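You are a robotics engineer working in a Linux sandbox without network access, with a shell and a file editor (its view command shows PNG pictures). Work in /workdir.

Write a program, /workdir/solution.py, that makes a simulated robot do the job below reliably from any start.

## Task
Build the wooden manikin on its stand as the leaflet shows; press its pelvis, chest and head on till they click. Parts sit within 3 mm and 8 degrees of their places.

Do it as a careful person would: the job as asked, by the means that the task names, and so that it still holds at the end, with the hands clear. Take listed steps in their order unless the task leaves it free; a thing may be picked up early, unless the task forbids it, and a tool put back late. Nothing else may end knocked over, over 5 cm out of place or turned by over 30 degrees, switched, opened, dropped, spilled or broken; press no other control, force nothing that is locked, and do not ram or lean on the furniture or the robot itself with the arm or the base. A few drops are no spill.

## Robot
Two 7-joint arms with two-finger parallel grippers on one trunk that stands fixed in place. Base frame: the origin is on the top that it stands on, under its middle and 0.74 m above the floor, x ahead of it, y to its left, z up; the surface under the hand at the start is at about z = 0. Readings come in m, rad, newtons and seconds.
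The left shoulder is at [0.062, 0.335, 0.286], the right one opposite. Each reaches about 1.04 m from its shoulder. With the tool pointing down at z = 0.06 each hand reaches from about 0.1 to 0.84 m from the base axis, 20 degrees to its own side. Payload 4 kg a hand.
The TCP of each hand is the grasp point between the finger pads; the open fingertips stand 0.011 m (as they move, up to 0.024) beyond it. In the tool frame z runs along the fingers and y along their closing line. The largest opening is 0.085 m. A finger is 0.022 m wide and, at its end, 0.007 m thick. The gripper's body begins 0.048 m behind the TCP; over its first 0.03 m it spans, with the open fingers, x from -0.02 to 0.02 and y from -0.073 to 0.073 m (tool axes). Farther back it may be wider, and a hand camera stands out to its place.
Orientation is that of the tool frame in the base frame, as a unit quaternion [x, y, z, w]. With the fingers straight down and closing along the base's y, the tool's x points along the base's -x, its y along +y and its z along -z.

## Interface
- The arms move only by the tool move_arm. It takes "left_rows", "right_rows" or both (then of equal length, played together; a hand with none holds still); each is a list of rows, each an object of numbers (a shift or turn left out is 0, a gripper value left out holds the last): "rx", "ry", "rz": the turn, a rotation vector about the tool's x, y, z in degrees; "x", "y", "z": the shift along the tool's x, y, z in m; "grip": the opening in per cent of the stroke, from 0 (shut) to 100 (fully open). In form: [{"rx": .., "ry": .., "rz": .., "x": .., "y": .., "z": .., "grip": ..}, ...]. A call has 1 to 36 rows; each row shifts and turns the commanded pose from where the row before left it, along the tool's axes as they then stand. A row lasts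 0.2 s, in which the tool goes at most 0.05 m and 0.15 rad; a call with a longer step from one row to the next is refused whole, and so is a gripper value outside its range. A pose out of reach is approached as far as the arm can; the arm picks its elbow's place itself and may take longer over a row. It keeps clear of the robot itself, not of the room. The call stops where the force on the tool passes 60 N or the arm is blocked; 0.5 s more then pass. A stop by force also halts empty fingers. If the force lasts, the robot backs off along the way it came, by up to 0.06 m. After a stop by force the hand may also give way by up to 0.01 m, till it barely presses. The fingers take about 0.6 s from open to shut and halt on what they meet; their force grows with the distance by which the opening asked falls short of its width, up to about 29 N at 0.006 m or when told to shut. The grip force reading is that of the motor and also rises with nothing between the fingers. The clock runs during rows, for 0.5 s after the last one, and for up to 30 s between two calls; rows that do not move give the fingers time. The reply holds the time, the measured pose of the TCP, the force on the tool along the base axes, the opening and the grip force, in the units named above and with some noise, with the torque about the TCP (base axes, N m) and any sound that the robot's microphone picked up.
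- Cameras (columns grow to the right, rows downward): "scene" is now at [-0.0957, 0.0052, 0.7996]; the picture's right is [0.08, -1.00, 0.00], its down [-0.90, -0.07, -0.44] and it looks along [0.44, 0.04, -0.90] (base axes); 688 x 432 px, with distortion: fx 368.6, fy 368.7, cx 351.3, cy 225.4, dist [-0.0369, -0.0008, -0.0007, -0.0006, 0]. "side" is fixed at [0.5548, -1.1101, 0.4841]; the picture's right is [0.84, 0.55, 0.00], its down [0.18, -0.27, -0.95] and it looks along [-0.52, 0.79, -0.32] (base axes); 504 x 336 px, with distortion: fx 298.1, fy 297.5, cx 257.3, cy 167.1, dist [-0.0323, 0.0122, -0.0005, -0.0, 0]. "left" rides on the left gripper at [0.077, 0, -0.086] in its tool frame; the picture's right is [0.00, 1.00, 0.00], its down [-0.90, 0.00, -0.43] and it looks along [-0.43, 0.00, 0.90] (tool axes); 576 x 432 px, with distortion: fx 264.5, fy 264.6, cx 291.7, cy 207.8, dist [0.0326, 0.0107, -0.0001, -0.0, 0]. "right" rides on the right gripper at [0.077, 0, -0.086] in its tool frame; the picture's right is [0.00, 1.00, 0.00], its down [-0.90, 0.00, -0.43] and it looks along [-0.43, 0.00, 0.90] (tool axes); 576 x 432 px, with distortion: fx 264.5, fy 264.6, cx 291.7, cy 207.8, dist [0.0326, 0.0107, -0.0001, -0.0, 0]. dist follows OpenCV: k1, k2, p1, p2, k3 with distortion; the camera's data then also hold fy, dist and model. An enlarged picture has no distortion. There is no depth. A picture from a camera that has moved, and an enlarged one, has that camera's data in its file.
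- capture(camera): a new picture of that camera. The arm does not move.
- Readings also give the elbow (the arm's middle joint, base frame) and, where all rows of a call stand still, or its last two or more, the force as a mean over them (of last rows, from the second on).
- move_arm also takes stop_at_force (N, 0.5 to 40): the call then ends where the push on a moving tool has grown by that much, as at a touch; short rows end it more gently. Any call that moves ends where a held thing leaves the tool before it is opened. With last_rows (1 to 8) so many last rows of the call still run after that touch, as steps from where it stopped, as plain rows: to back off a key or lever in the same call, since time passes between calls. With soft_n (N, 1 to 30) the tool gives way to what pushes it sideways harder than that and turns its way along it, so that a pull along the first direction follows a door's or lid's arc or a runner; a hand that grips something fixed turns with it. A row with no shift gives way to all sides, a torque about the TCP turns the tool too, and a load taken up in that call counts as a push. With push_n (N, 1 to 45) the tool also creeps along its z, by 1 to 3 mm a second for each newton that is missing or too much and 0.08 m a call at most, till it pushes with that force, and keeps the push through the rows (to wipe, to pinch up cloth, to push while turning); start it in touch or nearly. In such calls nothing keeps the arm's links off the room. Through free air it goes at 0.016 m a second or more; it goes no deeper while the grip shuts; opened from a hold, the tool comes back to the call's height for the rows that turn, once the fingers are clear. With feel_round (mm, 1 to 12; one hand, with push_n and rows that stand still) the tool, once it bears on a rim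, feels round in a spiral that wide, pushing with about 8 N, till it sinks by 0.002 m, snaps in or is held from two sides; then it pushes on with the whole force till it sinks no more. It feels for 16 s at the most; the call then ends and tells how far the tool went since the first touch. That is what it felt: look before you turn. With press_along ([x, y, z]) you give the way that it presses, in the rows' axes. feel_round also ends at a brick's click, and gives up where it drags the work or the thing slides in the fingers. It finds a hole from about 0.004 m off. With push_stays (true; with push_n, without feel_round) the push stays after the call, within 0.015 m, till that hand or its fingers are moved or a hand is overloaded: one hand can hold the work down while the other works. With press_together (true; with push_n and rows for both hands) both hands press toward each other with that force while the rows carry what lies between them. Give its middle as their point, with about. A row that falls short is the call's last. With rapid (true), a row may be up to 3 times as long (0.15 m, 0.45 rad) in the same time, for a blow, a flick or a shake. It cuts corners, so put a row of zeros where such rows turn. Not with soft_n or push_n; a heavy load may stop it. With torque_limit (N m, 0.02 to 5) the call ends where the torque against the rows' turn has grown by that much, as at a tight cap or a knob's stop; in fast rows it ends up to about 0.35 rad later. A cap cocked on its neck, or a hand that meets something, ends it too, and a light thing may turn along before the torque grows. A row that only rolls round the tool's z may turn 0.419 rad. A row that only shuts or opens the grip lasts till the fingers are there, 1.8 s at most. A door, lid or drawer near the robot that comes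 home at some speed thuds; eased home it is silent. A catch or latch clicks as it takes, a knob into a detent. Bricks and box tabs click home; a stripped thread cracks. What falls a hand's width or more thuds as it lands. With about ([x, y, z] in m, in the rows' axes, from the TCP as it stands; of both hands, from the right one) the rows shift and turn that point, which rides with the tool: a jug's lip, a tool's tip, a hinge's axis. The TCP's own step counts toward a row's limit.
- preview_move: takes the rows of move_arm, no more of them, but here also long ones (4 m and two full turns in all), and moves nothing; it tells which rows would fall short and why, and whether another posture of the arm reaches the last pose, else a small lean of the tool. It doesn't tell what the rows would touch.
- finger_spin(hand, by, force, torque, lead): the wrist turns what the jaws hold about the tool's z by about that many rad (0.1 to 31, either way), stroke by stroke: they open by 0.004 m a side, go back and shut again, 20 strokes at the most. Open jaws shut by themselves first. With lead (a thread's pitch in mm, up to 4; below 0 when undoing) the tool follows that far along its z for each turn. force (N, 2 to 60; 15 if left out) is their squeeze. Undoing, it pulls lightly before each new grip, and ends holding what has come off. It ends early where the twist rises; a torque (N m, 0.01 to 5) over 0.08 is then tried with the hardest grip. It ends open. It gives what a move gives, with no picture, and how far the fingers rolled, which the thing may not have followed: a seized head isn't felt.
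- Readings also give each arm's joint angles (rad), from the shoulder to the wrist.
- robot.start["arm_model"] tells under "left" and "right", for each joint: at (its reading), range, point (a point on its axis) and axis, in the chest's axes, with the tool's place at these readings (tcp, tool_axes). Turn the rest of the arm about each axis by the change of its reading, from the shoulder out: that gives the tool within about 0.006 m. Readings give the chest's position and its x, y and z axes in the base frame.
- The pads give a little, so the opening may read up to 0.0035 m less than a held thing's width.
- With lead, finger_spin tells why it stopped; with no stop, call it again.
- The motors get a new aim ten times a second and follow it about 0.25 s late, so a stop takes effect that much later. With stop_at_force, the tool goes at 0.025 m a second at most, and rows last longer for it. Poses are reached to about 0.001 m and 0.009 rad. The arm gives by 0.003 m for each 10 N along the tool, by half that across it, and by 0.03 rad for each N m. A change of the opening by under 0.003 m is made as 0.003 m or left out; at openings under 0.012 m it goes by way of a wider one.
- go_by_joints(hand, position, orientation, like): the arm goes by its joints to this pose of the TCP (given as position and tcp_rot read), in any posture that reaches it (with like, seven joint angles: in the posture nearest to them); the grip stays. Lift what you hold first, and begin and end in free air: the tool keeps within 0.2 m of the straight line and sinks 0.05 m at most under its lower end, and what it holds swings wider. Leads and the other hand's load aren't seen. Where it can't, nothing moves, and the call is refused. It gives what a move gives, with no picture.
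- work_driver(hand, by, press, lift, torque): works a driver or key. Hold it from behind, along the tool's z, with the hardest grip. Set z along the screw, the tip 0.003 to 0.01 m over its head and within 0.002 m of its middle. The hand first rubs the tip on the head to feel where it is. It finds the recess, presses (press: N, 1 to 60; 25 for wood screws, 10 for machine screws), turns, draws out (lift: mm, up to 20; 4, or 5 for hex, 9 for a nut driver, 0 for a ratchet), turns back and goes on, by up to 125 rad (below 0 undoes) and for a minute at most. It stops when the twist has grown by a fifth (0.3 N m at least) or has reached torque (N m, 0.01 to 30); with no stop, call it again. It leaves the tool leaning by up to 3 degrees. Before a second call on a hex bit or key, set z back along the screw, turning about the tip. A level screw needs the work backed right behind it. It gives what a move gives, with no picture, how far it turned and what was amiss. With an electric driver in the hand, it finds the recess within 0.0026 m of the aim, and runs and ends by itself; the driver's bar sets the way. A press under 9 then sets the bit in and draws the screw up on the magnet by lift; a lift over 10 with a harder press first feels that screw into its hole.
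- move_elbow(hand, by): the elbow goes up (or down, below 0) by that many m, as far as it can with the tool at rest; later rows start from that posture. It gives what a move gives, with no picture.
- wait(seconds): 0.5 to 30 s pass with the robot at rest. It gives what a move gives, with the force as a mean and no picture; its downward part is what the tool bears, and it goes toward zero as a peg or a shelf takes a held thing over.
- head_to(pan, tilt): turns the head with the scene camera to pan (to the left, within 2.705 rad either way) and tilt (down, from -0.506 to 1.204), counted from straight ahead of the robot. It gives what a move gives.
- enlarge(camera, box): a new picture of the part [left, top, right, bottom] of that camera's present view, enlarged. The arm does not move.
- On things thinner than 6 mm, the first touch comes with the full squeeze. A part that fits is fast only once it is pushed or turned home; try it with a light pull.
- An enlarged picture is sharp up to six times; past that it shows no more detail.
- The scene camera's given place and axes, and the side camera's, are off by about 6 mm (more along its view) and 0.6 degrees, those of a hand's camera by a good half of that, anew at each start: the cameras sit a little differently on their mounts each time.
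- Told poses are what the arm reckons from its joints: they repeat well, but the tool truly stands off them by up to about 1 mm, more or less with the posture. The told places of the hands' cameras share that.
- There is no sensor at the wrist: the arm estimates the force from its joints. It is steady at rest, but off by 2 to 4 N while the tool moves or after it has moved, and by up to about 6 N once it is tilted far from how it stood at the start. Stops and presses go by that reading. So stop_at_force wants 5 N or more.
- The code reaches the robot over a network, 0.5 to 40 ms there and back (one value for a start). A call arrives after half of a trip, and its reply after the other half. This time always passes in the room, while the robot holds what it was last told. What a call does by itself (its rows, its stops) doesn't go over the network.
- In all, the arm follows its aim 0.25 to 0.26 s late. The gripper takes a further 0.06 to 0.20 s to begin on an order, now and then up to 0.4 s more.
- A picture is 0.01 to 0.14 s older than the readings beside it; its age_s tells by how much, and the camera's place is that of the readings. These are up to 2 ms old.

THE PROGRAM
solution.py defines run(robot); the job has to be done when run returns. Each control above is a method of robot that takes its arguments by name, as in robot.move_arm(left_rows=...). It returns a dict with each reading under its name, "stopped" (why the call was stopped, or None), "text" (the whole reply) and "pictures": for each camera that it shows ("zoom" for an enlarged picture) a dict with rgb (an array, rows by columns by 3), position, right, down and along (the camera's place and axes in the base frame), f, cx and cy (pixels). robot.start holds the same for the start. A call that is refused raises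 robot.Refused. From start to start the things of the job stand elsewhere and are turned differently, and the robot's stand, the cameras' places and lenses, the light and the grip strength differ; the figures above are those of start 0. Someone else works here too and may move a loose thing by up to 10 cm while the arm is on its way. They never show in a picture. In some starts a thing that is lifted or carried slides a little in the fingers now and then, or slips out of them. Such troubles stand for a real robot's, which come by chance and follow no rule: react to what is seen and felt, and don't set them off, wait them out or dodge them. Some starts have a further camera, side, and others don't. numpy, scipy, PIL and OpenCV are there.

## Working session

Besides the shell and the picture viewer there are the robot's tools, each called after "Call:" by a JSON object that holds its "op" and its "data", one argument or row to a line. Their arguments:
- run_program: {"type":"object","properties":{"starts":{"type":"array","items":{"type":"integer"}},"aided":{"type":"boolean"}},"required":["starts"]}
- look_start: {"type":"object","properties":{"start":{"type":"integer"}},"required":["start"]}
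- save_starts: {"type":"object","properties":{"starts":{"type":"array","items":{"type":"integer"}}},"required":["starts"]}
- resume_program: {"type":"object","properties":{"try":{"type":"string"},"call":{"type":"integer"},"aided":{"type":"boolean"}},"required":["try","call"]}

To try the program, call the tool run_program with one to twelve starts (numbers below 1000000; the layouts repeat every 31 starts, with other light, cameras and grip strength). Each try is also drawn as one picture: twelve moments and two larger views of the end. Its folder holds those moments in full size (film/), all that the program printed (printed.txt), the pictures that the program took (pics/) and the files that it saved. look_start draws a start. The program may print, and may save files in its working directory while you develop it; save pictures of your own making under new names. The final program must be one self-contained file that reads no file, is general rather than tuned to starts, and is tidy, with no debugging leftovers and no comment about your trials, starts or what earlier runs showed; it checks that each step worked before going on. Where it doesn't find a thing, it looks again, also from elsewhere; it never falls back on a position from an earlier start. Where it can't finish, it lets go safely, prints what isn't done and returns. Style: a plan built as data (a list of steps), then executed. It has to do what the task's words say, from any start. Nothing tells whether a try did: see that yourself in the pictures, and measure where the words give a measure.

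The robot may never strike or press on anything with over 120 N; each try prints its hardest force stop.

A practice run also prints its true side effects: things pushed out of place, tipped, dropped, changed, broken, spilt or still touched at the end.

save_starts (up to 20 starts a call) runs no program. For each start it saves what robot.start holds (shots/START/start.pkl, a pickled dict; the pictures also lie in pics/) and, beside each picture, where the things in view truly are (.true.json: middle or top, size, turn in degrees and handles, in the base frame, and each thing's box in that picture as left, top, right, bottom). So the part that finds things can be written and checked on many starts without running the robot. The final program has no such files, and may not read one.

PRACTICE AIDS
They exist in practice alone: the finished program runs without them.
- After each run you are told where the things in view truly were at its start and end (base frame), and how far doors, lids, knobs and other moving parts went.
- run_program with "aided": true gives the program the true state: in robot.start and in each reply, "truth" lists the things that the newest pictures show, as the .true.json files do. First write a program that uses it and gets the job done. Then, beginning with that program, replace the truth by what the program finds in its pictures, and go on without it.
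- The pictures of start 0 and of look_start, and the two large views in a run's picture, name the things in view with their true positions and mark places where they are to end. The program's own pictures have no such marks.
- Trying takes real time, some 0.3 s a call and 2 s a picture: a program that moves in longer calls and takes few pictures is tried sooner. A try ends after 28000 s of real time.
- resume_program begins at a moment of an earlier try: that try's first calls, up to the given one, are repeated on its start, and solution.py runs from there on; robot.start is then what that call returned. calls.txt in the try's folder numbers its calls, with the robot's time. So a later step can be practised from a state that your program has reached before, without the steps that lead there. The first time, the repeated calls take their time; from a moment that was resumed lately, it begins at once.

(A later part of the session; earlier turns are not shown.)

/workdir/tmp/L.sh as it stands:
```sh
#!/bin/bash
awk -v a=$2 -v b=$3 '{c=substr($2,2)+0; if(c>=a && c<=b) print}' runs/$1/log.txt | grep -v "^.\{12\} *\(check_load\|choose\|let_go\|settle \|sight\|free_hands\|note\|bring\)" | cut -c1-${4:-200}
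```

```bash
cd /workdir; cat dev/g_plan.py
```

```text
from f_room import *


# ---------------------------------------------------------------- choosing a grasp

PAD_WIDTH, PAD_LENGTH = 0.022, 0.037
FINGERTIPS = np.array([(x * PAD_WIDTH / 2, y, 0) for x in (-1, 1) for y in (-0.01, -0.001, 0.001, 0.01)])
SAFE_HEIGHT, LEAST_LIFT = 0.10, 0.03
HEADROOM = np.array([(0, 0, 0.2, 0.06)])        # where a hand is that takes a part


def aloft(tool, balls, least=0.01):
    """The pose over this one from which long moves can start."""
    return raised(tool, max(SAFE_HEIGHT - np.min(apply(tool, balls[:, :3])[:, 2] - balls[:, 3]), least))


def way_in(tool, balls, back):
    """From the free air down, and then along the fingers to the pose."""
    stage = tool @ shift(-back * EZ)
    return [aloft(stage, balls), stage, tool]


def way_up(tool, balls):
    """With a part: straight up off its peg, and then back along the fingers and on to the free air."""
    return way_in(raised(tool, LEAST_LIFT), balls, 0.03)[::-1]


def swept(way):
    return np.concatenate([way[:1]] + [line_of(a, b, 0.008) for a, b in zip(way, way[1:])])


def symmetries(kind):
    count = kind.turns or 36
    return frame(rot(EZ, np.arange(count) * 2 * np.pi / count))


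def shortfall(value, wish, scale):
    return (np.maximum(wish - value, 0) / scale) ** 2


def lean(tools):
    return angle_between(tools[..., :3, 2], -EZ)


def finger_axes(closing, down, rng):
    """Tool axes that close along these lines, with the fingers coming from above or aslant."""
    closing = closing * rng.choice((-1, 1), (len(closing), 1))
    along = rot(closing, rng.uniform(-75, 75, len(closing)) * DEG) @ unit(down - closing * (closing @ down)[:, None])[..., None]
    return np.stack([np.cross(closing, along[..., 0]), closing, along[..., 0]], -1)


def skin_from(kind, tools):
    """The x, y and z of a part's skin in the axes of each tool."""
    points = thinned(kind.skin, 0.0035).astype(np.float32)
    return np.moveaxis((points - np.float32(tools[:, None, :3, 3])) @ np.float32(tools[:, :3, :3]), -1, 0)


def under_pads(x, z, more=0.0):
    """Which points lie between the pads, counted from the middle of the fingertips."""
    return (np.abs(x) < PAD_WIDTH / 2 + more) & (z < more) & (z > -PAD_LENGTH)


def needed_lift(room, tips, widths):
    """How far the fingertips must be raised to be clear of what lies under them."""
    corners = apply(tips, FINGERTIPS + np.sign(FINGERTIPS) * EY * widths[:, None, None] / 2)
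    return np.maximum(np.max(room.floor(corners) - corners[..., 2], 1) + room.rng.uniform(0.001, 0.003, len(tips)), 0)


def grips_at(tips, widths):
    """The part's poses in the tool's axes, from those of the fingertips in the part's axes."""
    return inverse(tips @ shift(-finger_reach(np.minimum(widths, FULL_GAP))[:, None] * EZ))


def proper_grips(room, part, count):
    """Random pinches at a part's holds: its poses in the tool's axes, its widths, and their costs."""
    kind, rng, down = part.kind, room.rng, -part.pose[2, :3]
    holds = [kind.holds[i] for i in rng.integers(len(kind.holds), size=count)]
    start, end, enough = (np.array([getattr(hold, name) for hold in holds]) * MM for name in ("start", "end", "width"))
    across = np.cross(EZ, down + 0.08 * rng.standard_t(2, (count, 3)))
    closing = unit([any_way if hold.closing is None else hold.closing for hold, any_way in zip(holds, across)])
    spots = frame(finger_axes(closing, down, rng), start + rng.random((count, 1)) * (end - start))
    x, y, z = skin_from(kind, spots)
    meant = 2 * np.max(np.abs(y) * (np.hypot(x, z) < 0.005), 1)
    reach = np.c_[rng.triangular(-0.008, 0, 0.008, count), np.zeros(count), rng.uniform(0.002, 0.014, count)]
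    sinking = down @ spots[:, :3, :3] * (1, 0, 1)
    reach -= sinking * (needed_lift(room, part.pose @ spots @ shift(reach), meant) / np.maximum(norm(sinking) ** 2, 0.5))[:, None]
    aside, _, bite = reach.T
    width = 2 * np.max(np.abs(y) * under_pads(x - aside[:, None], z - bite[:, None]), 1).astype(float)
    edges = np.array([bite, PAD_WIDTH / 2 - np.abs(aside)])
    cost = np.array([hold.cost for hold in holds]) + shortfall(edges.min(0), 0.008, 0.004) + shortfall(edges.sum(0), 0.01, 0.0025)
    good = (edges.min(0) > 0.001) & (width > enough) & (width < np.minimum(meant + 0.0025, 0.076)) & (np.abs(closing @ down) < 0.6)
    return grips_at(spots @ shift(reach), width)[good], width[good], cost[good]


def makeshift_grips(room, part, count):
    """The same for pinches anywhere, if the pads meet the part at two spots that face each other and are not steep."""
    kind, rng, down = part.kind, room.rng, -part.pose[2, :3]
    closing = unit(unit(np.cross(down, rng.normal(0, 1, (count, 3)))) + down * rng.normal(0, 0.25, (count, 1)))
    tips = frame(finger_axes(closing, down, rng), kind.skin[rng.integers(len(kind.skin), size=count)])
    tips, width = tips @ shift(rng.uniform((-0.008, 0, 0.002), (0.008, 0, 0.016), (count, 3))), None
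    for _ in range(3):
        if width is not None:
            tips = shift(-down * needed_lift(room, part.pose @ tips, width)[:, None]) @ tips
        x, y, z = skin_from(kind, tips)
        heights = np.where(under_pads(x, z), [y, -y], np.float32(-0.1))
        sides = heights.max(2)
        tips, width = tips @ shift((sides[0] - sides[1])[:, None] / 2 * EY), np.maximum(sides.sum(0), 0).astype(float)
    touching = heights > sides[..., None] - 0.0007
    spots = np.stack([np.sum(touching * each, 2) / touching.sum(2) for each in (x, z)], -1)
    askew = norm(spots[0] - spots[1]) / np.maximum(width, 0.001)
    steep = np.max(np.where(under_pads(x, z, 0.004), [y, -y], np.float32(-0.1)).max(2) - sides, 0) / 0.004
    edge = np.minimum(PAD_WIDTH / 2 - np.abs(spots[..., 0]), -spots[..., 1]).min(0)
    cost = 4 + (askew / 0.15) ** 2 + (steep / 0.12) ** 2 + shortfall(edge, 0.007, 0.002)
    good = (width > 0.005) & (width < 0.076) & (askew < 0.4) & (steep < 0.35) & (edge > 0.003)
    return grips_at(tips, width)[good], width[good], cost[good]


@dataclass
class Pinches:
    """Ways for one hand to take a part where it lies."""
    grips: np.ndarray           # the part's poses in the tool's axes
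    widths: np.ndarray
    gaps: np.ndarray            # the openings with which the hand comes
    costs: np.ndarray


@dataclass
class Target:
    """Where a part is to go: its pose there, and from how high above it comes straight down."""
    pose: np.ndarray
    rise: float
    turns: np.ndarray           # those that leave it as good as it is
    drop: float = 0.0           # how far it falls when it is let go there


@dataclass
class Delivery:
    """How a held part gets to its target, and the hand away from it."""
    pose: np.ndarray            # the part's, turned as suits the hand
    way: list                   # of the tool, to where the part hovers over its place
    posture: np.ndarray         # at the way's start
    gap: float                  # the opening that lets it go
    cost: float


@dataclass
class Grasp:
    arm: Arm
    part: Body
    grip: np.ndarray            # the part's pose in the tool's axes
    width: float
    gap: float                  # the opening with which the hand comes
    posture: np.ndarray         # at the start of its way in
    target: Target
    cost: float


class Planner:
    """Chooses how one arm takes a part and brings it to a target."""

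    def __init__(self, room, arm, part, without=(), ease=0):
        self.room, self.arm, self.part, self.without = room, arm, part, [part, *without]
        self.ease = ease * 0.002            # how much of the usual margins may be used up,
        self.slack = 0.1 - 0.05 * ease      # in the room and in the joints
        self.ground = room.ground()
        self.before = room.things(arm, self.without, extra=[part], parked=True)
        self.carrying = room.things(arm, self.without, parked=True)
        self.target = self.after = self.poses = None

    def toward(self, target):
        self.target, self.poses = target, target.pose @ target.turns
        self.after = self.room.things(self.arm, self.without, extra=[Body(self.part.kind, target.pose)], parked=True)
        return self

    def tightness(self, things, tools, balls):
        """The cost of passing so near to other things and to the ground; inf where it is too near."""
        free, height = things.gap_at(tools, balls, 0.007), self.ground.gap_at(tools, balls, 0.003)
        cost = shortfall(free, 0.007, 0.003) + shortfall(height, 0.003, 0.002)
        return np.where(np.minimum(free, height) > 0.001 - self.ease, cost, np.inf)

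    def best_opening(self, things, tools, widths):
        """For each pose the opening that leaves the most room, and its cost."""
        gaps, costs = np.zeros(len(tools)), np.full(len(tools), np.inf)
        open_ones = np.arange(len(tools))
        for room in (0.0025, 0.0045, 0.007):
            if len(open_ones):
                cost = self.tightness(things, tools[open_ones], np.array([hand_balls(width + 2 * room) for width in widths[open_ones]]))
                better = cost < costs[open_ones]
                open_ones = open_ones[better]
                gaps[open_ones], costs[open_ones] = np.minimum(widths[open_ones] + 2 * room, FULL_GAP), cost[better]
        return gaps, costs

    def best_release(self, tools, widths):
        """For each pose at the target the opening that lets the part go, and the cost of the hand's being there, shut or open."""
        gaps, costs = self.best_opening(self.after, tools, widths)
        if len(tools):
            costs = np.maximum(costs, self.tightness(self.carrying, tools, np.array([hand_balls(width) for width in widths])))
        return gaps, costs

    def rough_cost(self, tools, things):
        """How awkward the poses are for the arm; inf where they are out of reach or the hand's body has no room."""
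        cost = np.full(len(tools), np.inf)
        maybe = np.flatnonzero((lean(tools) < 100 * DEG) & self.arm.within_reach(tools))
        if len(maybe):
            maybe = maybe[things.plus([TABLE]).gap_at(tools[maybe], HAND_BODY, 0.005) > 0.004 - self.ease]
        if len(maybe):
            cost[maybe] = self.arm.rough_postures(tools[maybe], READY, SWIVELS[::2], self.slack)[1].min(1)
        return cost + shortfall(-lean(tools), -45 * DEG, 40 * DEG)

    def falling(self, tools):
        """The cost of letting the part fall at the target; it is higher where the part would roll off the lower finger."""
        return self.target.drop / 0.006 * (1 + (tools[:, 2, 1] / 0.2) ** 2)

    def delivery(self, grip, width, pose, gap):
        """The delivery with this grip and turn if its whole way is clear, else None."""
        hand, load = hand_balls(width), carried_balls(self.part.kind, grip)
        both, tool = np.concatenate([hand, load]), pose @ inverse(grip)
        way = way_in(raised(tool, self.target.rise), both, 0.06)
        out = way_in(tool, hand_balls(gap), 0.05)
        cost = max(self.tightness(self.carrying, swept(way + [tool]), hand).max(),
                   self.tightness(self.after, swept(out), hand_balls(gap)).max())
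        if cost == np.inf or self.carrying.gap_at(swept(way), load).min() < 0.003 - self.ease:
            return None
        posture = self.arm.posture_for(np.array(way + out), self.carrying, 0.008 - 5 * self.ease, self.slack)
        if posture is None or self.carrying.gap_at(np.array([way[0], out[0]]), both).min() < 0.012 - 4 * self.ease:
            return None
        return Delivery(pose, way, posture, gap, cost)

    def deliver(self, grip, width):
        """The best delivery of a part that is in the hand already, or None."""
        tools = self.poses @ inverse(grip)
        awkward = self.rough_cost(tools, self.after) + self.falling(tools)
        gaps, tight = self.best_release(tools, np.full(len(tools), width))
        best, limit = None, np.inf
        for i in np.argsort(awkward + tight):
            found = awkward[i] + tight[i] < limit and self.delivery(grip, width, self.poses[i], gaps[i])
            if found and awkward[i] + found.cost < limit:
                best, limit = found, awkward[i] + found.cost - 0.1
        return best

    def pinches(self, grips, widths, costs, limit):
        """Those of the grips for which the hand has room where the part lies."""
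        picks = self.part.pose @ inverse(grips)
        costs = costs + self.rough_cost(picks, self.before)
        for missed in self.room.missed:
            change = np.abs(inverse(missed) @ picks)
            costs += 5 * ((norm(change[:, :3, 3]) < 0.02) & (change[:, 1, 1] > 0.9) & (change[:, 2, 2] > 0.9))
        gaps, maybe = np.zeros(len(grips)), costs < limit
        gaps[maybe], tight = self.best_opening(self.before, picks[maybe], widths[maybe])
        costs[maybe] += tight
        return Pinches(*(each[costs < limit] for each in (grips, widths, gaps, costs)))

    def pickup(self, grip, width, gap):
        """The posture from which the hand gets to this grip and away with the part, or None."""
        tool, hand = self.part.pose @ inverse(grip), hand_balls(gap)
        both = np.concatenate([hand_balls(width), carried_balls(self.part.kind, grip)])
        way, lift = way_in(tool, hand, 0.045), way_up(tool, both)
        if (self.tightness(self.before, swept(way), hand).max() == np.inf
                or self.carrying.gap_at(swept([tool, lift[0]]), hand_balls(width)).min() < 0.001 - self.ease
                or self.carrying.gap_at(swept(lift), both).min() < 0.001 - self.ease
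                or min(self.before.gap_at(way[0], hand), self.carrying.gap_at(lift[-1], both)) < 0.012 - 4 * self.ease):
            return None
        return self.arm.posture_for(np.array(way + lift), self.carrying, 0.004 - self.ease, self.slack)

    def grasp(self, pinches, limit):
        """The best of the pinches that allows a delivery and costs less than the limit, or None."""
        grips, widths = pinches.grips, pinches.widths
        which = np.repeat(np.flatnonzero(pinches.costs < limit), min(len(self.poses), 3))
        poses = self.poses[(np.arange(len(which)) * 13) % len(self.poses)]
        seats = poses @ inverse(grips[which])
        costs = pinches.costs[which] + self.rough_cost(seats, self.after) + self.falling(seats)
        order, best = np.argsort(costs), None
        for batch in (order[first:first + 60] for first in range(0, len(order), 60)):
            batch = batch[costs[batch] < limit]
            releases, tight = self.best_release(seats[batch], widths[which[batch]])
            for j in np.argsort(costs[batch] + tight)[:8]:
                i, cost = which[batch[j]], costs[batch[j]]
                if cost + tight[j] < limit and pinches.costs[i] < limit:
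                    posture = self.pickup(grips[i], widths[i], pinches.gaps[i])
                    if posture is None:
                        pinches.costs[i] = np.inf
                        continue
                    delivery = self.delivery(grips[i], widths[i], poses[batch[j]], releases[j])
                    if delivery and cost + delivery.cost < limit:
                        best = Grasp(self.arm, self.part, grips[i], widths[i], pinches.gaps[i], posture, self.target, cost + delivery.cost)
                        limit = best.cost - 0.2
        return best


def best_grasp(room, parts, target, limit, without=(), ease=0, counts=(600, 3000)):
    """The best way for either arm to bring one of the parts to the target, or None."""
    planners, best = [Planner(room, arm, part, without, ease).toward(target) for part in parts for arm in room.arms], None
    for count in counts:
        for planner in planners:
            found = planner.grasp(planner.pinches(*proper_grips(room, planner.part, count), limit), limit)
            if found:
                best, limit = found, found.cost - 0.2
        if best is not None and best.cost < 2.5:
            break
    return best


def laid(room, kind, spot, turn):
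    """The pose in which a part with this rotation has its middle over the spot and touches what is under it."""
    height = room.floor(np.array([(*spot[:2], 0)]))[0] - ((kind.corners - kind.middle) @ turn[2]).min()
    return frame(turn, np.r_[spot[:2], height] - turn @ kind.middle)


def settled(room, kind, pose):
    """The part as it comes to rest when it is let go in this pose: it tips till its weight is lowest."""
    turn, corners = pose[:3, :3], kind.corners - kind.skin.mean(0)
    for angle in np.geomspace(3 * DEG, DEG, 50):
        turns = np.concatenate([[turn], rot(direction(np.arange(0, 360, 15) * DEG, 0), angle) @ turn])
        turn = turns[(turns[:, 2] @ corners.T).min(1).argmax()]
    return Body(kind, laid(room, kind, place(pose, kind.middle), turn))


def resting_places(room, part, downs):
    """Random poses in which the part would rest on a free, level spot, with one of these directions down.

    Where it is too low to topple, it may also be let go a little higher.
    """
    kind, things = part.kind, room.things(room.arms[0], without=[part], parked=True)
    centre = room.stand.pose[:2, 3]
    for _ in range(2000):
        spot = room.rng.uniform((0.15, centre[1] - 0.34), (0.44, centre[1] + 0.33))
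        beyond = min([(np.abs(place(inverse(pose), (*spot, 0))[:2]) - half[:2]).max() for pose, half in room.boards], default=1)
        if abs(beyond) > kind.radius and norm(spot - centre) > 0.12:
            turn = rot(EZ, room.rng.uniform(0, 2 * np.pi)) @ turn_onto(downs[room.rng.integers(len(downs))], -EZ)
            pose = laid(room, kind, spot, turn)
            lift = room.rng.choice((0, 0.004, 0.008, 0.012)) * (np.ptp(kind.corners @ turn[2]) < kind.radius)
            if things.gap_at(pose, kind.balls) > 0.015:
                yield Target(raised(pose, lift), 0.008, symmetries(kind) if kind.turns or turn[2, 2] > 0.999 else np.eye(4)[None], lift)


def best_detour(room, part, target, limit, without=(), ease=0):
    """A grasp that sets the part down somewhere else: where the target, if there is one, is in good reach."""
    grips = [np.concatenate(each) for each in zip(proper_grips(room, part, 4000), makeshift_grips(room, part, 6000))]
    planners, best = [Planner(room, arm, part, without, ease) for arm in room.arms], None
    stocks = [planner.pinches(*grips, limit) for planner in planners]
    for tries, rest in zip(range(150), resting_places(room, part, part.kind.lays + [-part.pose[2, :3]])):
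        spare = limit - min(stock.costs.min(initial=np.inf) for stock in stocks)
        if spare < 0 or best is not None and tries > 4 * best.cost:
            break
        if target is None:
            onward = shortfall(planners[0].carrying.gap_at(shift(rest.pose[:3, 3]), HEADROOM, 0.12), 0.12, 0.035)
        else:
            second = best_grasp(room, [settled(room, part.kind, rest.pose)], target, min(spare, 4.5), [part, *without], counts=(500,))
            onward = np.inf if second is None else second.cost
        for planner, stock in zip(planners, stocks):
            first = onward < limit and planner.toward(rest).grasp(stock, limit - onward)
            if first:
                first.cost += onward
                best, limit = first, first.cost - 0.2
    return best


def best_move(room, parts, target, limit, without=(), ease=0):
    """The best grasp that brings one of the parts to the target, at once or by way of another spot; or None."""
    best = best_grasp(room, parts, target, limit, without, ease)
    for part in parts:
        if best is None or best.cost > 7:
            best = best_detour(room, part, target, limit if best is None else best.cost - 2, without, ease) or best
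    return best
```

```bash
cd /workdir; sed -n 1,330p dev/h_job.py
```

```text
from g_plan import *


# ---------------------------------------------------------------- the plan

@dataclass(eq=False)
class Put:
    """Puts a part on the peg or pegs of the parts under it. Figures are in mm, in the stand's axes."""
    kind: Kind
    side: float
    height: float
    peg: float                  # how far the peg stands up into the part
    on: tuple = ()              # the steps whose parts bear it; the stand, if none
    turned: bool = False
    snaps: bool = False
    drop: float = 0.6           # how far over its seat it is let go

    @property
    def seat(self):
        return frame(rot(EZ, np.pi * self.turned), np.array([self.side, 0, self.height]) * MM)

    def stack(self):
        """This step and all whose parts bear its part."""
        return {self}.union(*(below.stack() for below in self.on))

    def do(self, builder):
        return builder.put(self)

    def __str__(self):
        return f"put on the {('', 'left ', 'right ')[int(np.sign(self.side))]}{self.kind.name}"


@dataclass(eq=False)
class Press:
    """Presses a part home till it clicks."""
    put: Put

    def do(self, builder):
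        return builder.press(self.put)

    def __str__(self):
        return f"press the {self.put.kind.name} till it clicks"


@dataclass(eq=False)
class Chore:
    """A step that handles no part."""
    words: str
    do: callable

    def __str__(self):
        return self.words


def make_plan():
    feet = [Put(FOOT, side * 17, 0, 6.5) for side in (1, -1)]
    shins = [Put(SHIN, foot.side, 22, 10, (foot,)) for foot in feet]
    thighs = [Put(THIGH, shin.side, 83, 10, (shin,)) for shin in shins]
    pelvis = Put(PELVIS, 0, 146, 16, tuple(thighs), snaps=True)
    waist = Put(WAIST, 0, 179, 30, (pelvis,))
    chest = Put(CHEST, 0, 197, 12, (pelvis,), snaps=True)
    head = Put(HEAD, 0, 257, 11, (chest,), snaps=True)
    upper_arms = [Put(UPPER_ARM, side * 38, 235, 8.5, (chest,), side < 0) for side in (1, -1)]
    forearms = [Put(FOREARM, np.sign(upper.side) * 93, 236.1, 10, (upper,), drop=2.0) for upper in upper_arms]
    return [Chore("find the stand", Builder.get_ready), Chore("find the parts", Builder.survey),
            *feet, *shins, *thighs, pelvis, Press(pelvis), waist, chest, Press(chest), head, Press(head), *upper_arms, *forearms,
            Chore("look the figure over", Builder.inspect), Chore("take the hands away", Builder.leave)]


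# ---------------------------------------------------------------- taking and setting down

def first_of(results):
    """Of results that are worked out as they are needed, the first that is not None."""
    return next(filter(None, results), None)


def yaw_of(pose):
    return np.arctan2(pose[1, 0] - pose[0, 1], pose[0, 0] + pose[1, 1])


def nearest_twin(pose, kind, like):
    """Of the poses in which a part looks the same, the one that is turned most like another."""
    twins = pose @ symmetries(kind)
    return twins[np.einsum("nij,ij->n", twins[:, :3, :3], like[:3, :3]).argmax()]


def skew(pose, kind, like):
    """By what angle a part is turned from a pose, as far as that shows."""
    return norm(offset(nearest_twin(pose, kind, like), like)[3:]) if kind.turns else angle_between(pose[:3, 2], like[:3, 2])


def apart(a, b):
    """The farthest that a point of a part moves between two poses."""
    return norm(apply(a.pose, a.kind.core) - apply(b.pose, a.kind.core)).max()


def surroundings(body, margin=0.006):
    return body.middle + (body.skin[::20] - body.middle) * (1 + margin / body.kind.radius)


def likeliest(fits):
    """Of fits that are made as they are needed, the first, unless another is clearly better."""
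    best = None
    for result in fits:
        if best is None or result.beats(best):
            best = result
        if best.accord() > 0.85:
            break
    return best


def depths_under(board, part):
    """For each point of a part, how far it lies inside the board's edges, along the board's x and y."""
    pose, half = board
    return half[:2] - np.abs(apply(inverse(pose), part.skin)[:, :2])


def slips(arm):
    """The ways in which a held part may have slid and turned between the pads, the likeliest first."""
    pinch, sag = shift((0, 0, finger_reach(arm.gap) - 0.008)), -arm.pose[2, :3] * (1, 0, 1)
    drops = shift(np.outer((0, 4, 9), sag) * MM)
    yield from drops
    for length, way in product((6, 12), range(0, 360, 45)):
        yield shift(rot(EY, way * DEG) @ EZ * length * MM)
    for turn in (15, -15, 30, -30, 50, -50, 75, -75):
        yield from drops @ pinch @ frame(rot(EY, turn * DEG)) @ inverse(pinch)


DOWNWARD = rot(EZ, np.arange(24) * 15 * DEG) @ rot(EY, np.pi)


class Handler:
    """Takes loose parts and sets them down."""

    def __init__(self, room):
        self.room = room
        self.lay = None             # the downward direction, in its own axes, of the part last taken

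    def others(self, *bodies):
        return [body for body in self.room.loose + self.room.built if body not in bodies]

    def check_unmoved(self, arm, part):
        """Makes sure that the parts round this one still lie where they were seen."""
        near = [body for body in self.room.loose if norm(body.middle - part.middle) < 0.17]
        view = self.room.look(arm, np.concatenate([surroundings(body) for body in near]))
        for body in near if view else []:
            points = apply(body.pose, body.kind.core)
            points = points[view.shows(points) & ~hidden(view.pose[:3, 3], points, view.screens, 0.004)]
            if len(points) > 0.5 * len(body.kind.core) and sample(view.wood, view.project(points)[None]).mean() < 0.5:
                raise Trouble(f"the {body.kind.name} is no longer where it was")

    def pick(self, grasp):
        room, arm, part = self.room, grasp.arm, grasp.part
        above, stage, tool = way_in(part.pose @ inverse(grasp.grip), hand_balls(grasp.gap), 0.045)
        room.missed.append(tool)
        room.park(room.other(arm))
        room.set_fingers(arm, grasp.gap)
        arm.travel(grasp.posture, room.airspace(arm), above)
        self.check_unmoved(arm, part)
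        views = [room.look(arm, surroundings(part))]
        arm.enter(stage)
        views.append(room.look(arm, surroundings(part)))
        result = fit([view for view in views if view], [part], [slack_at_rest(part) * (0.7, 0.7, 0.2, 0.3, 0.3, 0.4)], self.others(part))
        if result.support() < 0.5 or result.hits[-1, 0] < 0.4 * result.counts[-1, 0]:
            raise Trouble(f"the {part.kind.name} does not lie as it seemed to")
        seen = result.bodies[0]
        turn = np.clip(offset(seen.pose, part.pose)[5], -6 * DEG, 6 * DEG)
        tool = frame(rot(EZ, turn), seen.middle) @ shift(-part.middle) @ tool
        part.pose = seen.pose
        arm.slide(tool @ shift(-0.02 * EZ))
        arm.glide(tool, stop_at_force=8)
        if norm(arm.pose[:3, 3] - tool[:3, 3]) > 0.002:
            raise Trouble(f"the fingers met something beside the {part.kind.name}")
        for gap in (grasp.width - 0.01, 0) if grasp.width > 0.025 else (0,):
            arm.grip(gap)
            if abs(arm.gap - grasp.width + 0.001) > 0.004:
                arm.grip(max(grasp.gap, arm.gap + 0.008))
                raise Trouble(f"the fingers did not close on the {part.kind.name}")
        room.missed.pop()
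        grip = inverse(arm.pose) @ part.pose
        grip[1, 3] += place(grasp.grip, part.kind.middle)[1] - place(grip, part.kind.middle)[1]
        arm.load, arm.width = Body(part.kind, grip), arm.gap
        room.loose.remove(part)
        self.lay = -part.pose[2, :3]
        arm.trail = way_up(arm.aim, arm.tool_balls())[::-1]
        arm.slide(raised(arm.aim, 0.012), step=0.004)
        arm.withdraw()
        self.check_load(arm)

    def fit_load(self, arm, views):
        """The held part, in the tool's axes, as the views show it; it may have turned and sunk between the pads."""
        views = [view.within(arm.pose) for view in views if view]
        others = [Body(body.kind, inverse(arm.pose) @ body.pose) for body in self.others()]
        guesses = (Body(arm.load.kind, slip @ arm.load.pose) for slip in slips(arm))
        best = likeliest(fit(views, [guess], [spread((1.5, 1, 1.5), (3, 8, 3))], others, 0.003, 6) for guess in guesses)
        return best.bodies[0] if best.accord() > 0.65 else arm.load

    def check_load(self, arm):
        """Looks how the part sits in the fingers now; if it seems to have slid, the other hand's camera has a say."""
        if not arm.holding:
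            raise Trouble(f"the {arm.load.kind.name} has left the fingers")
        room, points = self.room, surroundings(arm.carried, 0.012)
        views = [room.look(arm, points)]
        load = self.fit_load(arm, views)
        if apart(load, arm.load) > 0.003:
            views.append(room.watch(room.other(arm), points, views))
            room.park(room.other(arm))
            load = self.fit_load(arm, views)
        arm.load = load

    def delivery(self, arm, target):
        """How the held part gets to the target, if need be with thinner margins than were planned; or None."""
        return first_of(Planner(self.room, arm, arm.carried, ease=ease).toward(target).deliver(arm.load.pose, arm.gap + 0.001) for ease in (0, 1))

    def bring(self, arm, target):
        """Carries the part till it hovers over the target, and gives the delivery."""
        for _ in range(5):
            load, delivery = arm.load, self.delivery(arm, target)
            if delivery is None:
                break
            arm.travel(delivery.posture, self.room.airspace(arm), delivery.way[0])
            arm.enter(delivery.way[1])
            self.check_load(arm)
            if apart(arm.load, load) < 0.003:
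                arm.enter(delivery.way[2])
                return delivery
            arm.withdraw()
        raise Trouble(f"the {arm.load.kind.name} cannot be brought to its place as it is held")

    def let_go(self, arm, gap):
        """Opens the fingers, and lays the hand's way out."""
        arm.grip(gap)
        arm.load = None
        arm.trail = way_in(arm.aim, hand_balls(gap), 0.05)[:2]

    def set_down(self, arm, target):
        room = self.room
        delivery = self.bring(arm, target)
        lowest = delivery.pose @ inverse(arm.load.pose)
        arm.glide(raised(lowest, max(-0.0003, 0.0005 - room.ground().gap_at(lowest, hand_balls(delivery.gap)))), step=0.002, stop_at_force=5)
        if not arm.holding:
            raise Trouble(f"the {arm.load.kind.name} has left the fingers")
        part = arm.carried
        room.loose.append(part)
        self.let_go(arm, delivery.gap)
        arm.withdraw(1)
        views = [room.look(arm, surroundings(part, 0.012))]
        arm.withdraw()
        views.append(room.look(arm, surroundings(part, 0.012)))
        guesses = [Body(part.kind, laid(room, part.kind, part.middle, part.pose[:3, :3])), settled(room, part.kind, part.pose)]
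        result = likeliest(fit([view for view in views if view], [guess], [slack_at_rest(guess) * (1, 1, 0.3, 0.5, 0.5, 1)], self.others(part))
                           for guess in guesses)
        if result.support() < 0.7:
            raise Trouble(f"the {part.kind.name} did not stay as it was set down")
        part.pose = result.bodies[0].pose

    def put_aside(self, arm):
        """Sets the held part down on any free spot."""
        self.check_load(arm)
        part = arm.carried
        for downs, lift, limit in (([self.lay], 0, 3), (part.kind.lays, 0, 5), ([self.lay], 0.003, 9), (part.kind.rests, 0.008, 20)):
            for _, rest in zip(range(100), resting_places(self.room, part, downs)):
                rest = Target(raised(rest.pose, lift), rest.rise, symmetries(part.kind))
                delivery = self.delivery(arm, rest)
                if delivery is not None and delivery.cost < limit:
                    return self.set_down(arm, rest)
        raise Trouble(f"there is no place to set the {arm.load.kind.name} down")

    def poise(self, tips):
        """Brings either hand, shut and pointing down, with its fingertips to one of the poses, and gives its arm."""
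        room, tools = self.room, tips @ shift(-finger_reach(0) * EZ)
        for arm in sorted(room.arms, key=lambda arm: arm.rough_postures(tools, READY)[1].min()):
            room.park(room.other(arm))
            room.set_fingers(arm, 0)
            if arm.visit(tools, np.zeros(len(tools)), room.airspace(arm)):
                return arm
        raise Trouble("no hand gets over the spot")

    def uncover(self, part, board):
        """Pushes back a board that has come to lie on a part, with the shut fingers against its edge."""
        room, (pose, half) = self.room, board
        depths = depths_under(board, part).max(0)
        middle, axis = place(inverse(pose), part.middle), depths.argmin()
        out, along = (np.sign(middle[i]) * pose[:3, i] for i in (axis, 1 - axis))
        beside = (part.middle + (half[axis] + 0.02 - abs(middle[axis])) * out) * (1, 1, 0) + 0.004 * EZ
        tips = frame(DOWNWARD[:, None], beside - np.outer(part.kind.radius + np.arange(0.02, 0.08, 0.02), along)).reshape(-1, 4, 4)
        push, things = shift(-(0.02 + depths[axis] + 0.01) * out), room.things(room.arms[0], extra=[part], parked=True)
        balls = hand_balls(0) - (0, 0, finger_reach(0), 0)
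        free = [things.gap_at(swept([raised(tip, SAFE_HEIGHT), tip, push @ tip]), balls).min() > 0.004 for tip in tips]
        if not any(free):
            raise Trouble(f"a board lies on the {part.kind.name}, and there is no room to push it")
        arm = self.poise(raised(tips[free], SAFE_HEIGHT))
        arm.enter(raised(arm.aim, -SAFE_HEIGHT), stop_at_force=8)
        arm.enter(push @ arm.aim, step=0.003)
        arm.withdraw()

    def free_hands(self):
        """Takes the hands back into the free air, and empties them. Fingers that lost their part may have shut on a peg."""
        for arm in self.room.arms:
            if arm.load is not None and not arm.holding:
                arm.grip(arm.width + 0.005)
                arm.load = None
            if arm.trail:
                self.room.make_way(arm)
                arm.withdraw()
        for arm in self.room.arms:
            if arm.holding:
                self.room.park(self.room.other(arm))
                self.put_aside(arm)


# ---------------------------------------------------------------- building

HOVER = 0.007       # over the peg while the part is measured
NEAR = 0.002        # over the peg while it is brought in line
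ENTRY = 0.0035      # how far the peg is in when that is first checked
TOLERANCE, TURN_TOLERANCE = 0.003, 6.5 * DEG
POOR, HOPELESS = 10, 16         # costs of a grasp
PATIENCE = 10       # troubles that one step may have
MISHAPS = (Trouble, ArithmeticError, LookupError, ValueError, cv2.error)


class Builder(Handler):
    """Carries out the plan's steps."""

    def __init__(self, room, plan):
        super().__init__(room)
        self.plan, self.done = plan, set()
        self.placed = {}            # for each step the part that it has put on
        self.clicks = {}            # for each step that was begun how many clicks were heard before it
```

```bash
cd /workdir; sed -n 330,650p dev/h_job.py
```

```text
        self.clicks = {}            # for each step that was begun how many clicks were heard before it
        self.lost = []              # the parts that were on the table and have not been found again

    def pending(self):
        return [step for step in self.plan if step not in self.done]

    def get_ready(self):
        room = self.room
        room.raise_hands()
        room.find_stand()
        for arm in sorted(room.arms, key=lambda arm: -norm(arm.chain.shoulder - room.stand.middle)):
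            room.calibrate(arm)

    def survey(self):
        """Finds the parts that are not on yet. One that has vanished may have had a board set down on it."""
        room, wanted = self.room, [step.kind for step in self.plan if isinstance(step, Put) and step not in self.placed]
        earlier = [part for part in room.loose + self.lost if part.skin[:, 2].min() < BOARD_HEIGHT / 2]
        room.survey(wanted)
        missing = Counter(wanted) - Counter(part.kind for part in room.loose)
        self.lost = [part for part in earlier if missing[part.kind] and all(norm(part.middle - each.middle) > 0.015 for each in room.loose)]
        for part, board in product(self.lost, room.boards):
            if depths_under(board, part).min(1).max() > -0.003:
                self.uncover(part, board)
                return room.survey(wanted)

    def bearers(self, step):
        return [self.placed[below] for below in step.on] or [self.room.stand]

    def place_of(self, step, bearers):
        """Where the step's part belongs, by where the things that bear it are."""
        seats = [below.seat for below in step.on] or [np.eye(4)]
        tips = [place(body.pose @ inverse(seat) @ step.seat, step.peg * MM * EZ) for body, seat in zip(bearers, seats)]
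        yaw = yaw_of(self.room.stand.pose @ step.seat)
        if bearers[0].kind in (STAND, PELVIS, CHEST):
            bearer_yaw = yaw_of(bearers[0].pose @ inverse(seats[0]) @ step.seat)
            yaw = bearer_yaw + np.clip(wrap(yaw - bearer_yaw), -DEG, DEG)
        lean = turn_onto(EZ, bearers[0].pose[:3, 2]) if bearers[0].kind is UPPER_ARM else np.eye(3)
        return frame(lean @ rot(EZ, yaw), np.mean(tips, 0)) @ shift(-step.peg * MM * EZ)

    def target_of(self, step):
        return Target(self.place_of(step, self.bearers(step)), step.peg * MM + HOVER, symmetries(step.kind))

    def choose(self, step, target, tries):
        """A grasp that brings a part of the step's kind to its place, or at least to where that gets easier."""
        parts = [body for body in self.room.loose if body.kind is step.kind]
        if not parts:
            raise Trouble(f"no {step.kind.name} is to be seen")
        room, spots = self.room, [target.pose[:3, 3]] + [part.middle for part in parts]
        distances = {body: norm((body.middle - spots)[:, :2]).min() for body in room.loose if body not in parts}
        neighbours = sorted((body for body in distances if distances[body] < 0.15), key=distances.get)[:4]
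        best = None
        for ease, body in [(0, None), (1, None)] + [(1, body) for body in neighbours]:
            if best is None or best.cost > POOR:
                limit = HOPELESS if best is None else best.cost - 2
                best = (self.clearing(body, parts, target, limit) if body else best_move(room, parts, target, limit, ease=ease)) or best
        movable = deque(parts + neighbours)
        movable.rotate(-tries)
        best = best or first_of(best_detour(room, body, None, 2 * HOPELESS, ease=1) for body in movable)
        if best is None:
            raise Trouble(f"no hand can take the {step.kind.name}")
        return best

    def clearing(self, body, parts, target, limit):
        """A grasp that moves a neighbour out of the way, if that helps one of the parts to the target; or None."""
        then = best_move(self.room, parts, target, limit, [body], ease=1)
        first = then and best_detour(self.room, body, None, limit - then.cost)
        if first:
            first.cost += then.cost
        return first

    def joint_points(self, step, part):
        """Points of a part and of what bears it, as far as they lie round the joint."""
        points = np.concatenate([surroundings(body) for body in [part] + self.bearers(step)])
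        return points[norm(points - part.pose[:3, 3]) < 0.06]

    def measure(self, step, part, bearers, views, slack):
        """Fits a part and what bears it to the same pictures."""
        spreads = [slack] + [spread(1, 0.2 if body.kind is STAND else (0.7, 0.7, 1.5)) for body in bearers]
        others = self.others(self.placed.get(step), *self.bearers(step))
        return fit([view for view in views if view], [part] + bearers, spreads, others, 0.003)

    def sight(self, arm, step):
        """Measures the hovering part against its peg, from as many sides as it takes."""
        room, part, watcher = self.room, arm.carried, self.room.other(arm)
        points = self.joint_points(step, part)
        seated = raised(arm.aim, -step.peg * MM - HOVER)
        keep_off = np.concatenate([np.c_[apply(pose, HAND_BULK[:, :3]), HAND_BULK[:, 3]] for pose in (seated, seated @ shift(-0.05 * EZ))])
        peg = place(room.stand.pose, (np.array([step.on[0].side if len(step.on) > 1 else step.side, 0, step.height + step.peg])) * MM)
        views, slack = [], spread((1.5, 1.5, 2.5), 4)
        for _ in range(5):
            views += filter(None, [room.watch(watcher, points, views, keep_off)])
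            both = views + [room.look(arm, points)]
            result = self.measure(step, part, self.bearers(step), both, slack)
            if result.accord() < 0.7:
                slid = Body(step.kind, arm.pose @ self.fit_load(arm, both).pose)
                result = self.measure(step, slid, self.bearers(step), both, slack)
            if len(views) == 3 or min(result.accord(0), result.accord(1)) > 0.7 and result.doubt(peg) < 0.0001 + step.kind.play / 5:
                break
        if min(result.accord(0), result.accord(1)) < 0.45:
            raise Trouble(f"the {step.kind.name} or its peg is not where it should be")
        return result

    def settle(self, arm, goal, play):
        """Brings the held part's mouth over the goal more finely than the arm's least step, by trying till it lands well."""
        start, origin = arm.exact_pose(), arm.pose
        aim, mouth, detour = goal @ inverse(arm.load.pose), arm.load.pose[:3, 3], []
        for tries in range(25):
            arm.slide(*detour, aim)
            now = arm.exact_pose()
            now = frame(now[:3, :3] @ start[:3, :3].T @ origin[:3, :3], origin[:3, 3] + now[:3, 3] - start[:3, 3])
            miss = (goal[:3, 3] - place(now, mouth)) * (1, 1, 0)
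            off = np.abs(miss) > play * (0.4 + 0.02 * tries)
            if not off.any():
                break
            aim = shift(0.4 * miss * off) @ aim
            detour = [shift(off * self.room.rng.uniform(0.0012, 0.003, 3) * self.room.rng.choice((-1, 1), 3)) @ aim]
        return now

    def height_left(self, arm, step, bearers):
        """How far the held part still stands over its seat."""
        if not arm.holding:
            raise Trouble(f"the {step.kind.name} has left the fingers")
        points = self.joint_points(step, arm.carried)
        part, *bearers = self.measure(step, arm.carried, bearers, [self.room.look(each, points) for each in self.room.arms],
                                      spread((0.5, 0.5, 2), 2)).bodies
        return part.pose[2, 3] - self.place_of(step, bearers)[2, 3]

    def thread(self, arm, step, feeling):
        """Lowers the hovering part over its peg; gives it as it will sit there, or None if it did not go on."""
        part, *bearers = self.sight(arm, step).bodies
        arm.load = Body(step.kind, inverse(arm.pose) @ part.pose)
        home = self.place_of(step, bearers)
        home = frame(rot(EZ, yaw_of(part.pose)), home[:3, 3]) if step.kind.turns == 0 else nearest_twin(home, step.kind, part.pose)
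        now = self.settle(arm, home @ shift((step.peg * MM + NEAR) * EZ), step.kind.play)
        left = place(now, arm.load.pose[:3, 3])[2] - home[2, 3]
        arm.trail.append(raised(arm.aim, HOVER - NEAR))
        for height in (step.peg * MM - ENTRY, step.drop * MM):
            if left > height + 0.0005:
                arm.glide(shift((height - left) * home[:3, 2]) @ arm.aim, step=0.003, stop_at_force=6)
                left = self.height_left(arm, step, bearers)
            if left > height + 0.0022 and feeling and arm.force[2] > 4:
                arm.push(8, feel_round=2, press_along=(-arm.pose[2, :3]).tolist())
                left = self.height_left(arm, step, bearers)
            if left > height + 0.0022:
                arm.withdraw(1)
                return None
        return Body(step.kind, home)

    def seat(self, arm, step, target):
        """Puts the held part on its peg and lets it go; gives views of it there."""
        room = self.room
        self.clicks[step] = room.link.clicks
        delivery = self.bring(arm, target)
        part = first_of(self.thread(arm, step, tries and step.kind is not FOREARM) for tries in range(4))
        if part is None:
            raise Trouble(f"the {step.kind.name} does not go on its peg")
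        self.note(step, part)
        self.let_go(arm, delivery.gap)
        arm.withdraw(1)
        views = [room.look(each, self.joint_points(step, part)) for each in room.arms]
        room.make_way(arm)
        arm.withdraw()
        return [view for view in views if view]

    def note(self, step, part):
        """Takes note that the step's part is on."""
        part.pose = nearest_twin(part.pose, step.kind, self.room.stand.pose @ step.seat)
        self.placed[step] = part
        self.room.built.append(part)

    def reopen(self, step):
        """Takes note that the step's part is not in its place."""
        self.room.built.remove(self.placed.pop(step))
        self.done -= {each for each in self.plan if getattr(each, "put", each) is step}

    def locate(self, step, part, views):
        """Fits a part on the figure; a forearm may be turned on its peg."""
        turns = (0, 30, -30, 60, -60, 90) if step.kind is FOREARM else (0,)
        guesses = (Body(step.kind, part.pose @ frame(rot(EZ, turn * DEG))) for turn in turns)
        slack = spread((0.7, 0.7, 2), (2, 2, 8 if step.kind is FOREARM else 2))
        return likeliest(self.measure(step, guess, self.bearers(step), views, slack) for guess in guesses)

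    def check_seat(self, step, views):
        """Tells whether a part sits as it should, with more views where it seems not to. One that sits askew counts as loose again."""
        room, part = self.room, self.placed[step]
        for arm in [None] + room.arms:
            if arm is not None:
                room.park(room.other(arm))
                views = views + list(filter(None, [room.watch(arm, surroundings(part), views)]))
            result = self.locate(step, part, views)
            seen, *bearers = result.bodies
            home = self.place_of(step, bearers)
            off = norm((seen.pose[:3, 3] - home[:3, 3]) * (1, 1, 0.5 if step.snaps else 1))
            right = off < TOLERANCE and skew(seen.pose, step.kind, home) < TURN_TOLERANCE
            if right and result.accord() > 0.7:
                break
        if result.accord() < 0.5:
            self.reopen(step)
            raise Trouble(f"the {step.kind.name} did not stay on its peg")
        part.pose = nearest_twin(seen.pose, step.kind, room.stand.pose @ step.seat)
        for body, fitted in zip(self.bearers(step), bearers):
            if body.kind is not STAND:
                body.pose = fitted.pose
        if not right:
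            self.reopen(step)
            room.loose.append(part)
        return right

    def put(self, step):
        """Brings a part to its place, if need be by way of another spot."""
        views = []
        for tries in range(8):
            if step in self.placed and self.check_seat(step, views):
                return
            target = self.target_of(step)
            grasp = self.choose(step, target, tries)
            self.pick(grasp)
            if grasp.target is target:
                views = self.seat(grasp.arm, step, target)
            else:
                self.set_down(grasp.arm, grasp.target)
        raise Trouble(f"the {step.kind.name} does not get to its place")

    def press(self, step):
        """Pushes on the part's top with the shut fingertips, harder and harder, till the click is heard."""
        room, part = self.room, self.placed[step]
        top = place(part.pose, part.kind.corners[:, 2].max() * EZ)
        arm = self.poise(frame(DOWNWARD, top + 0.03 * EZ))
        arm.enter(raised(arm.aim, -0.027))
        for force in (12, 20, 28, 36, 44):
            arm.push(force)
            if room.link.clicks > self.clicks[step]:
                break
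        arm.withdraw()
        if room.link.clicks == self.clicks[step]:
            views = [room.watch(arm, self.joint_points(step, part), [])]
            seen, *bearers = self.measure(step, part, self.bearers(step), views, spread((0.5, 0.5, 2), 2)).bodies
            if seen.pose[2, 3] - self.place_of(step, bearers)[2, 3] > 0.0006:
                raise Trouble(f"the {part.kind.name} does not click")
        part.pose[2, 3] = self.place_of(step, self.bearers(step))[2, 3]

    def review(self):
        """Looks at the figure, from more sides while a part is in doubt, and takes up again the steps whose parts are gone."""
        room, parts = self.room, dict(self.placed)
        for step in self.pending()[:1]:
            if step in self.clicks and step not in parts:
                parts[step] = Body(step.kind, self.target_of(step).pose)
        views, unsure, fits = [], list(parts), {}
        for arm in room.arms * 2:
            if unsure:
                room.park(room.other(arm))
                views += filter(None, [room.watch(arm, np.concatenate([surroundings(parts[step]) for step in unsure]), views)])
                fits.update({step: self.locate(step, parts[step], views) for step in unsure})
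                borne = {below for step in fits if fits[step].accord() > 0.72 for below in step.stack()}
                unsure = [step for step in unsure if step not in borne]
        gone = [step for step in unsure if any(below in unsure and fits[below].accord() < 0.4 for below in step.stack())]
        for step in parts:
            if step not in self.placed:
                if step not in unsure:
                    self.note(step, fits[step].bodies[0])
            elif step in gone:
                self.reopen(step)

    def inspect(self):
        """Makes sure that all parts are on, and that the forearms, which turn freely, have stayed as they were put."""
        count = len(self.placed)
        self.review()
        if len(self.placed) < count or not all(self.check_seat(step, []) for step in list(self.placed) if step.kind is FOREARM):
            raise Trouble("a part has left its place")

    def leave(self):
        for arm in self.room.arms:
            self.room.park(arm)

    def recover(self):
        """After a trouble: frees the hands and looks at everything anew; also for the stand, if the first part has failed there."""
        self.free_hands()
        if self.plan[0] in self.done:
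            self.review()
            if self.clicks and not self.placed:
                self.clicks, self.done = {}, set()
            else:
                self.survey()

    def give_up(self):
        """Sets down what is held if that can be done, and says what is left."""
        for action in (self.free_hands, self.free_hands, self.leave):
            try:
                action()
            except MISHAPS as trouble:
                print(f"While letting go: {trouble}.")
        print("Not done: " + "; ".join(str(step) for step in self.pending()) + ".")

    def work(self):
        troubles, upset = Counter(), False
        while self.pending():
            step = self.pending()[0]
            try:
                if upset:
                    self.recover()
                    upset = False
                else:
                    step.do(self)
                    self.done.add(step)
            except MISHAPS as trouble:
                print(f"Trouble at '{step}': {trouble}.")
                troubles[step] += 1
                upset = True
                if troubles[step] > PATIENCE:
                    return self.give_up()
        print("The manikin is built.")


def run(robot):
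    Builder(Room(robot), make_plan()).work()
```

View /workdir/runs/033_start61/film.png

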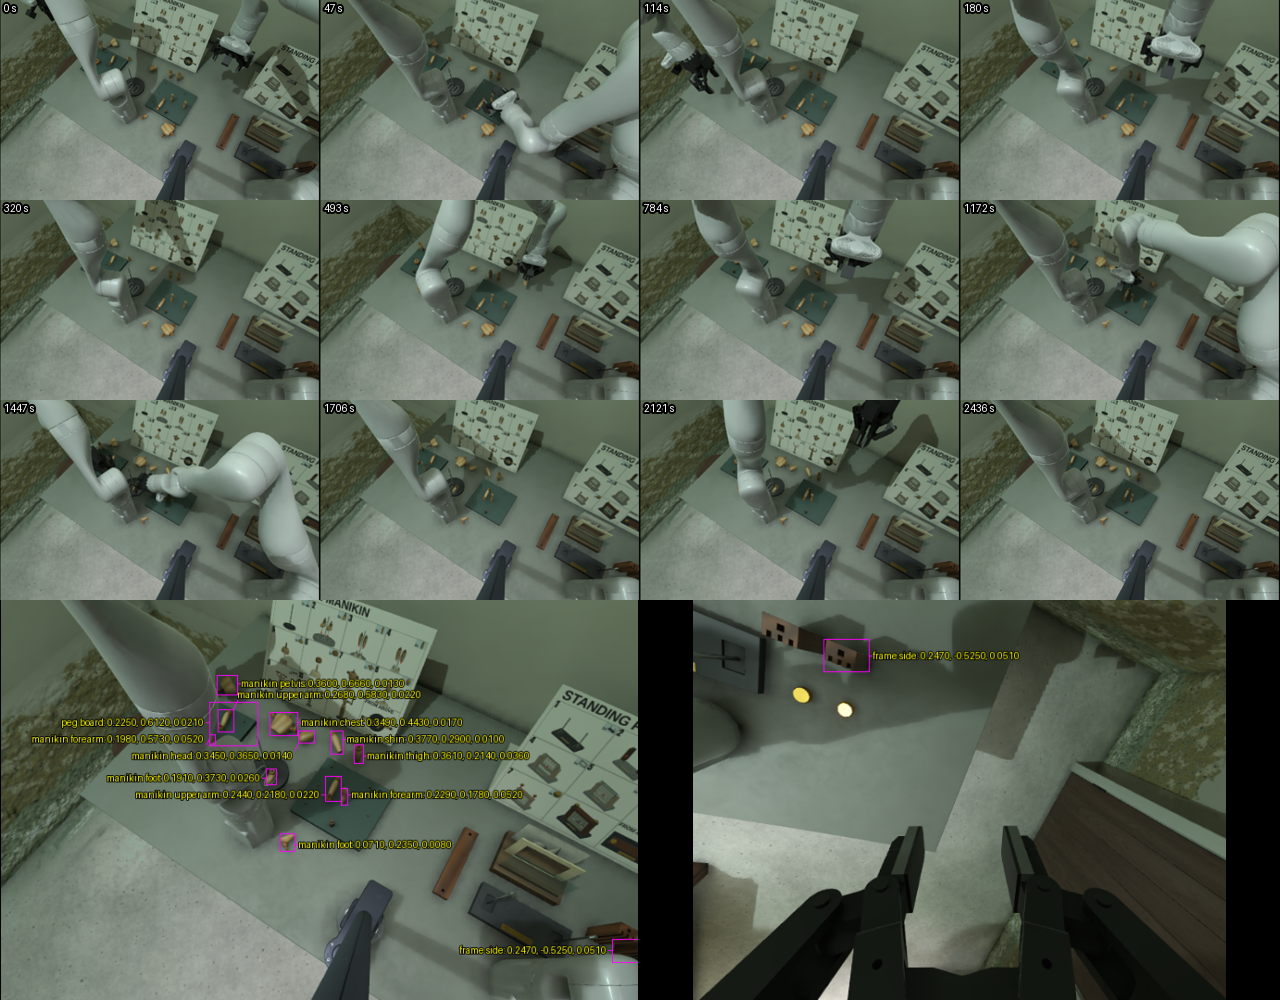

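```bash
cd /workdir; tmp/L.sh 033_start61 78 140 190 | head -110
```

```text
  187 c80   found 14 of 14 views 16 []
  187 c80   put put on the left foot
  190 c80    pick G(right foot@[ 90.76 248.46  16.07] w5.8 gap10.8 cost4.5 z[ 0.07  0.41 -0.91] rise8)
  211 c99     fit1 pick foot d[ 0.2 -0.7  0.1] r[-0.  -0.1  0.1] 117-1/119,106-0/108 a0.97 
  212 c101      > move_arm right {'stop_at_force': 8} None [] pos [ 80.7 241.9  46.1] F [2.1 0.6 0.9]
  214 c105      > move_arm right {} stopped in row 1 (right hand): the held thing left the tool; the commanded pose is now the measured one [] pos [ 81.4 241.   76.4] F [3.1 0.5 0.5]
  214 c105    !! Trouble the right hand was stopped: stopped in row 1 (right hand): the held thing left the tool; the commanded pose is now the measured one
  214 c105  PRINT Trouble at 'put on the left foot': the right hand was stopped: stopped in row 1 (right hand): the held thing left the tool; the commanded pose is now the measured one.
  214 c105  recover
  215 c108   review
  215 c108   survey 
  265 c136   found 14 of 14 views 16 []
  265 c136  put put on the left foot
  265 c136   pick G(right foot@[328.73 523.91  15.46] w5.4 gap10.4 cost6.8 z[ 0.2   0.51 -0.84] rise14)
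```

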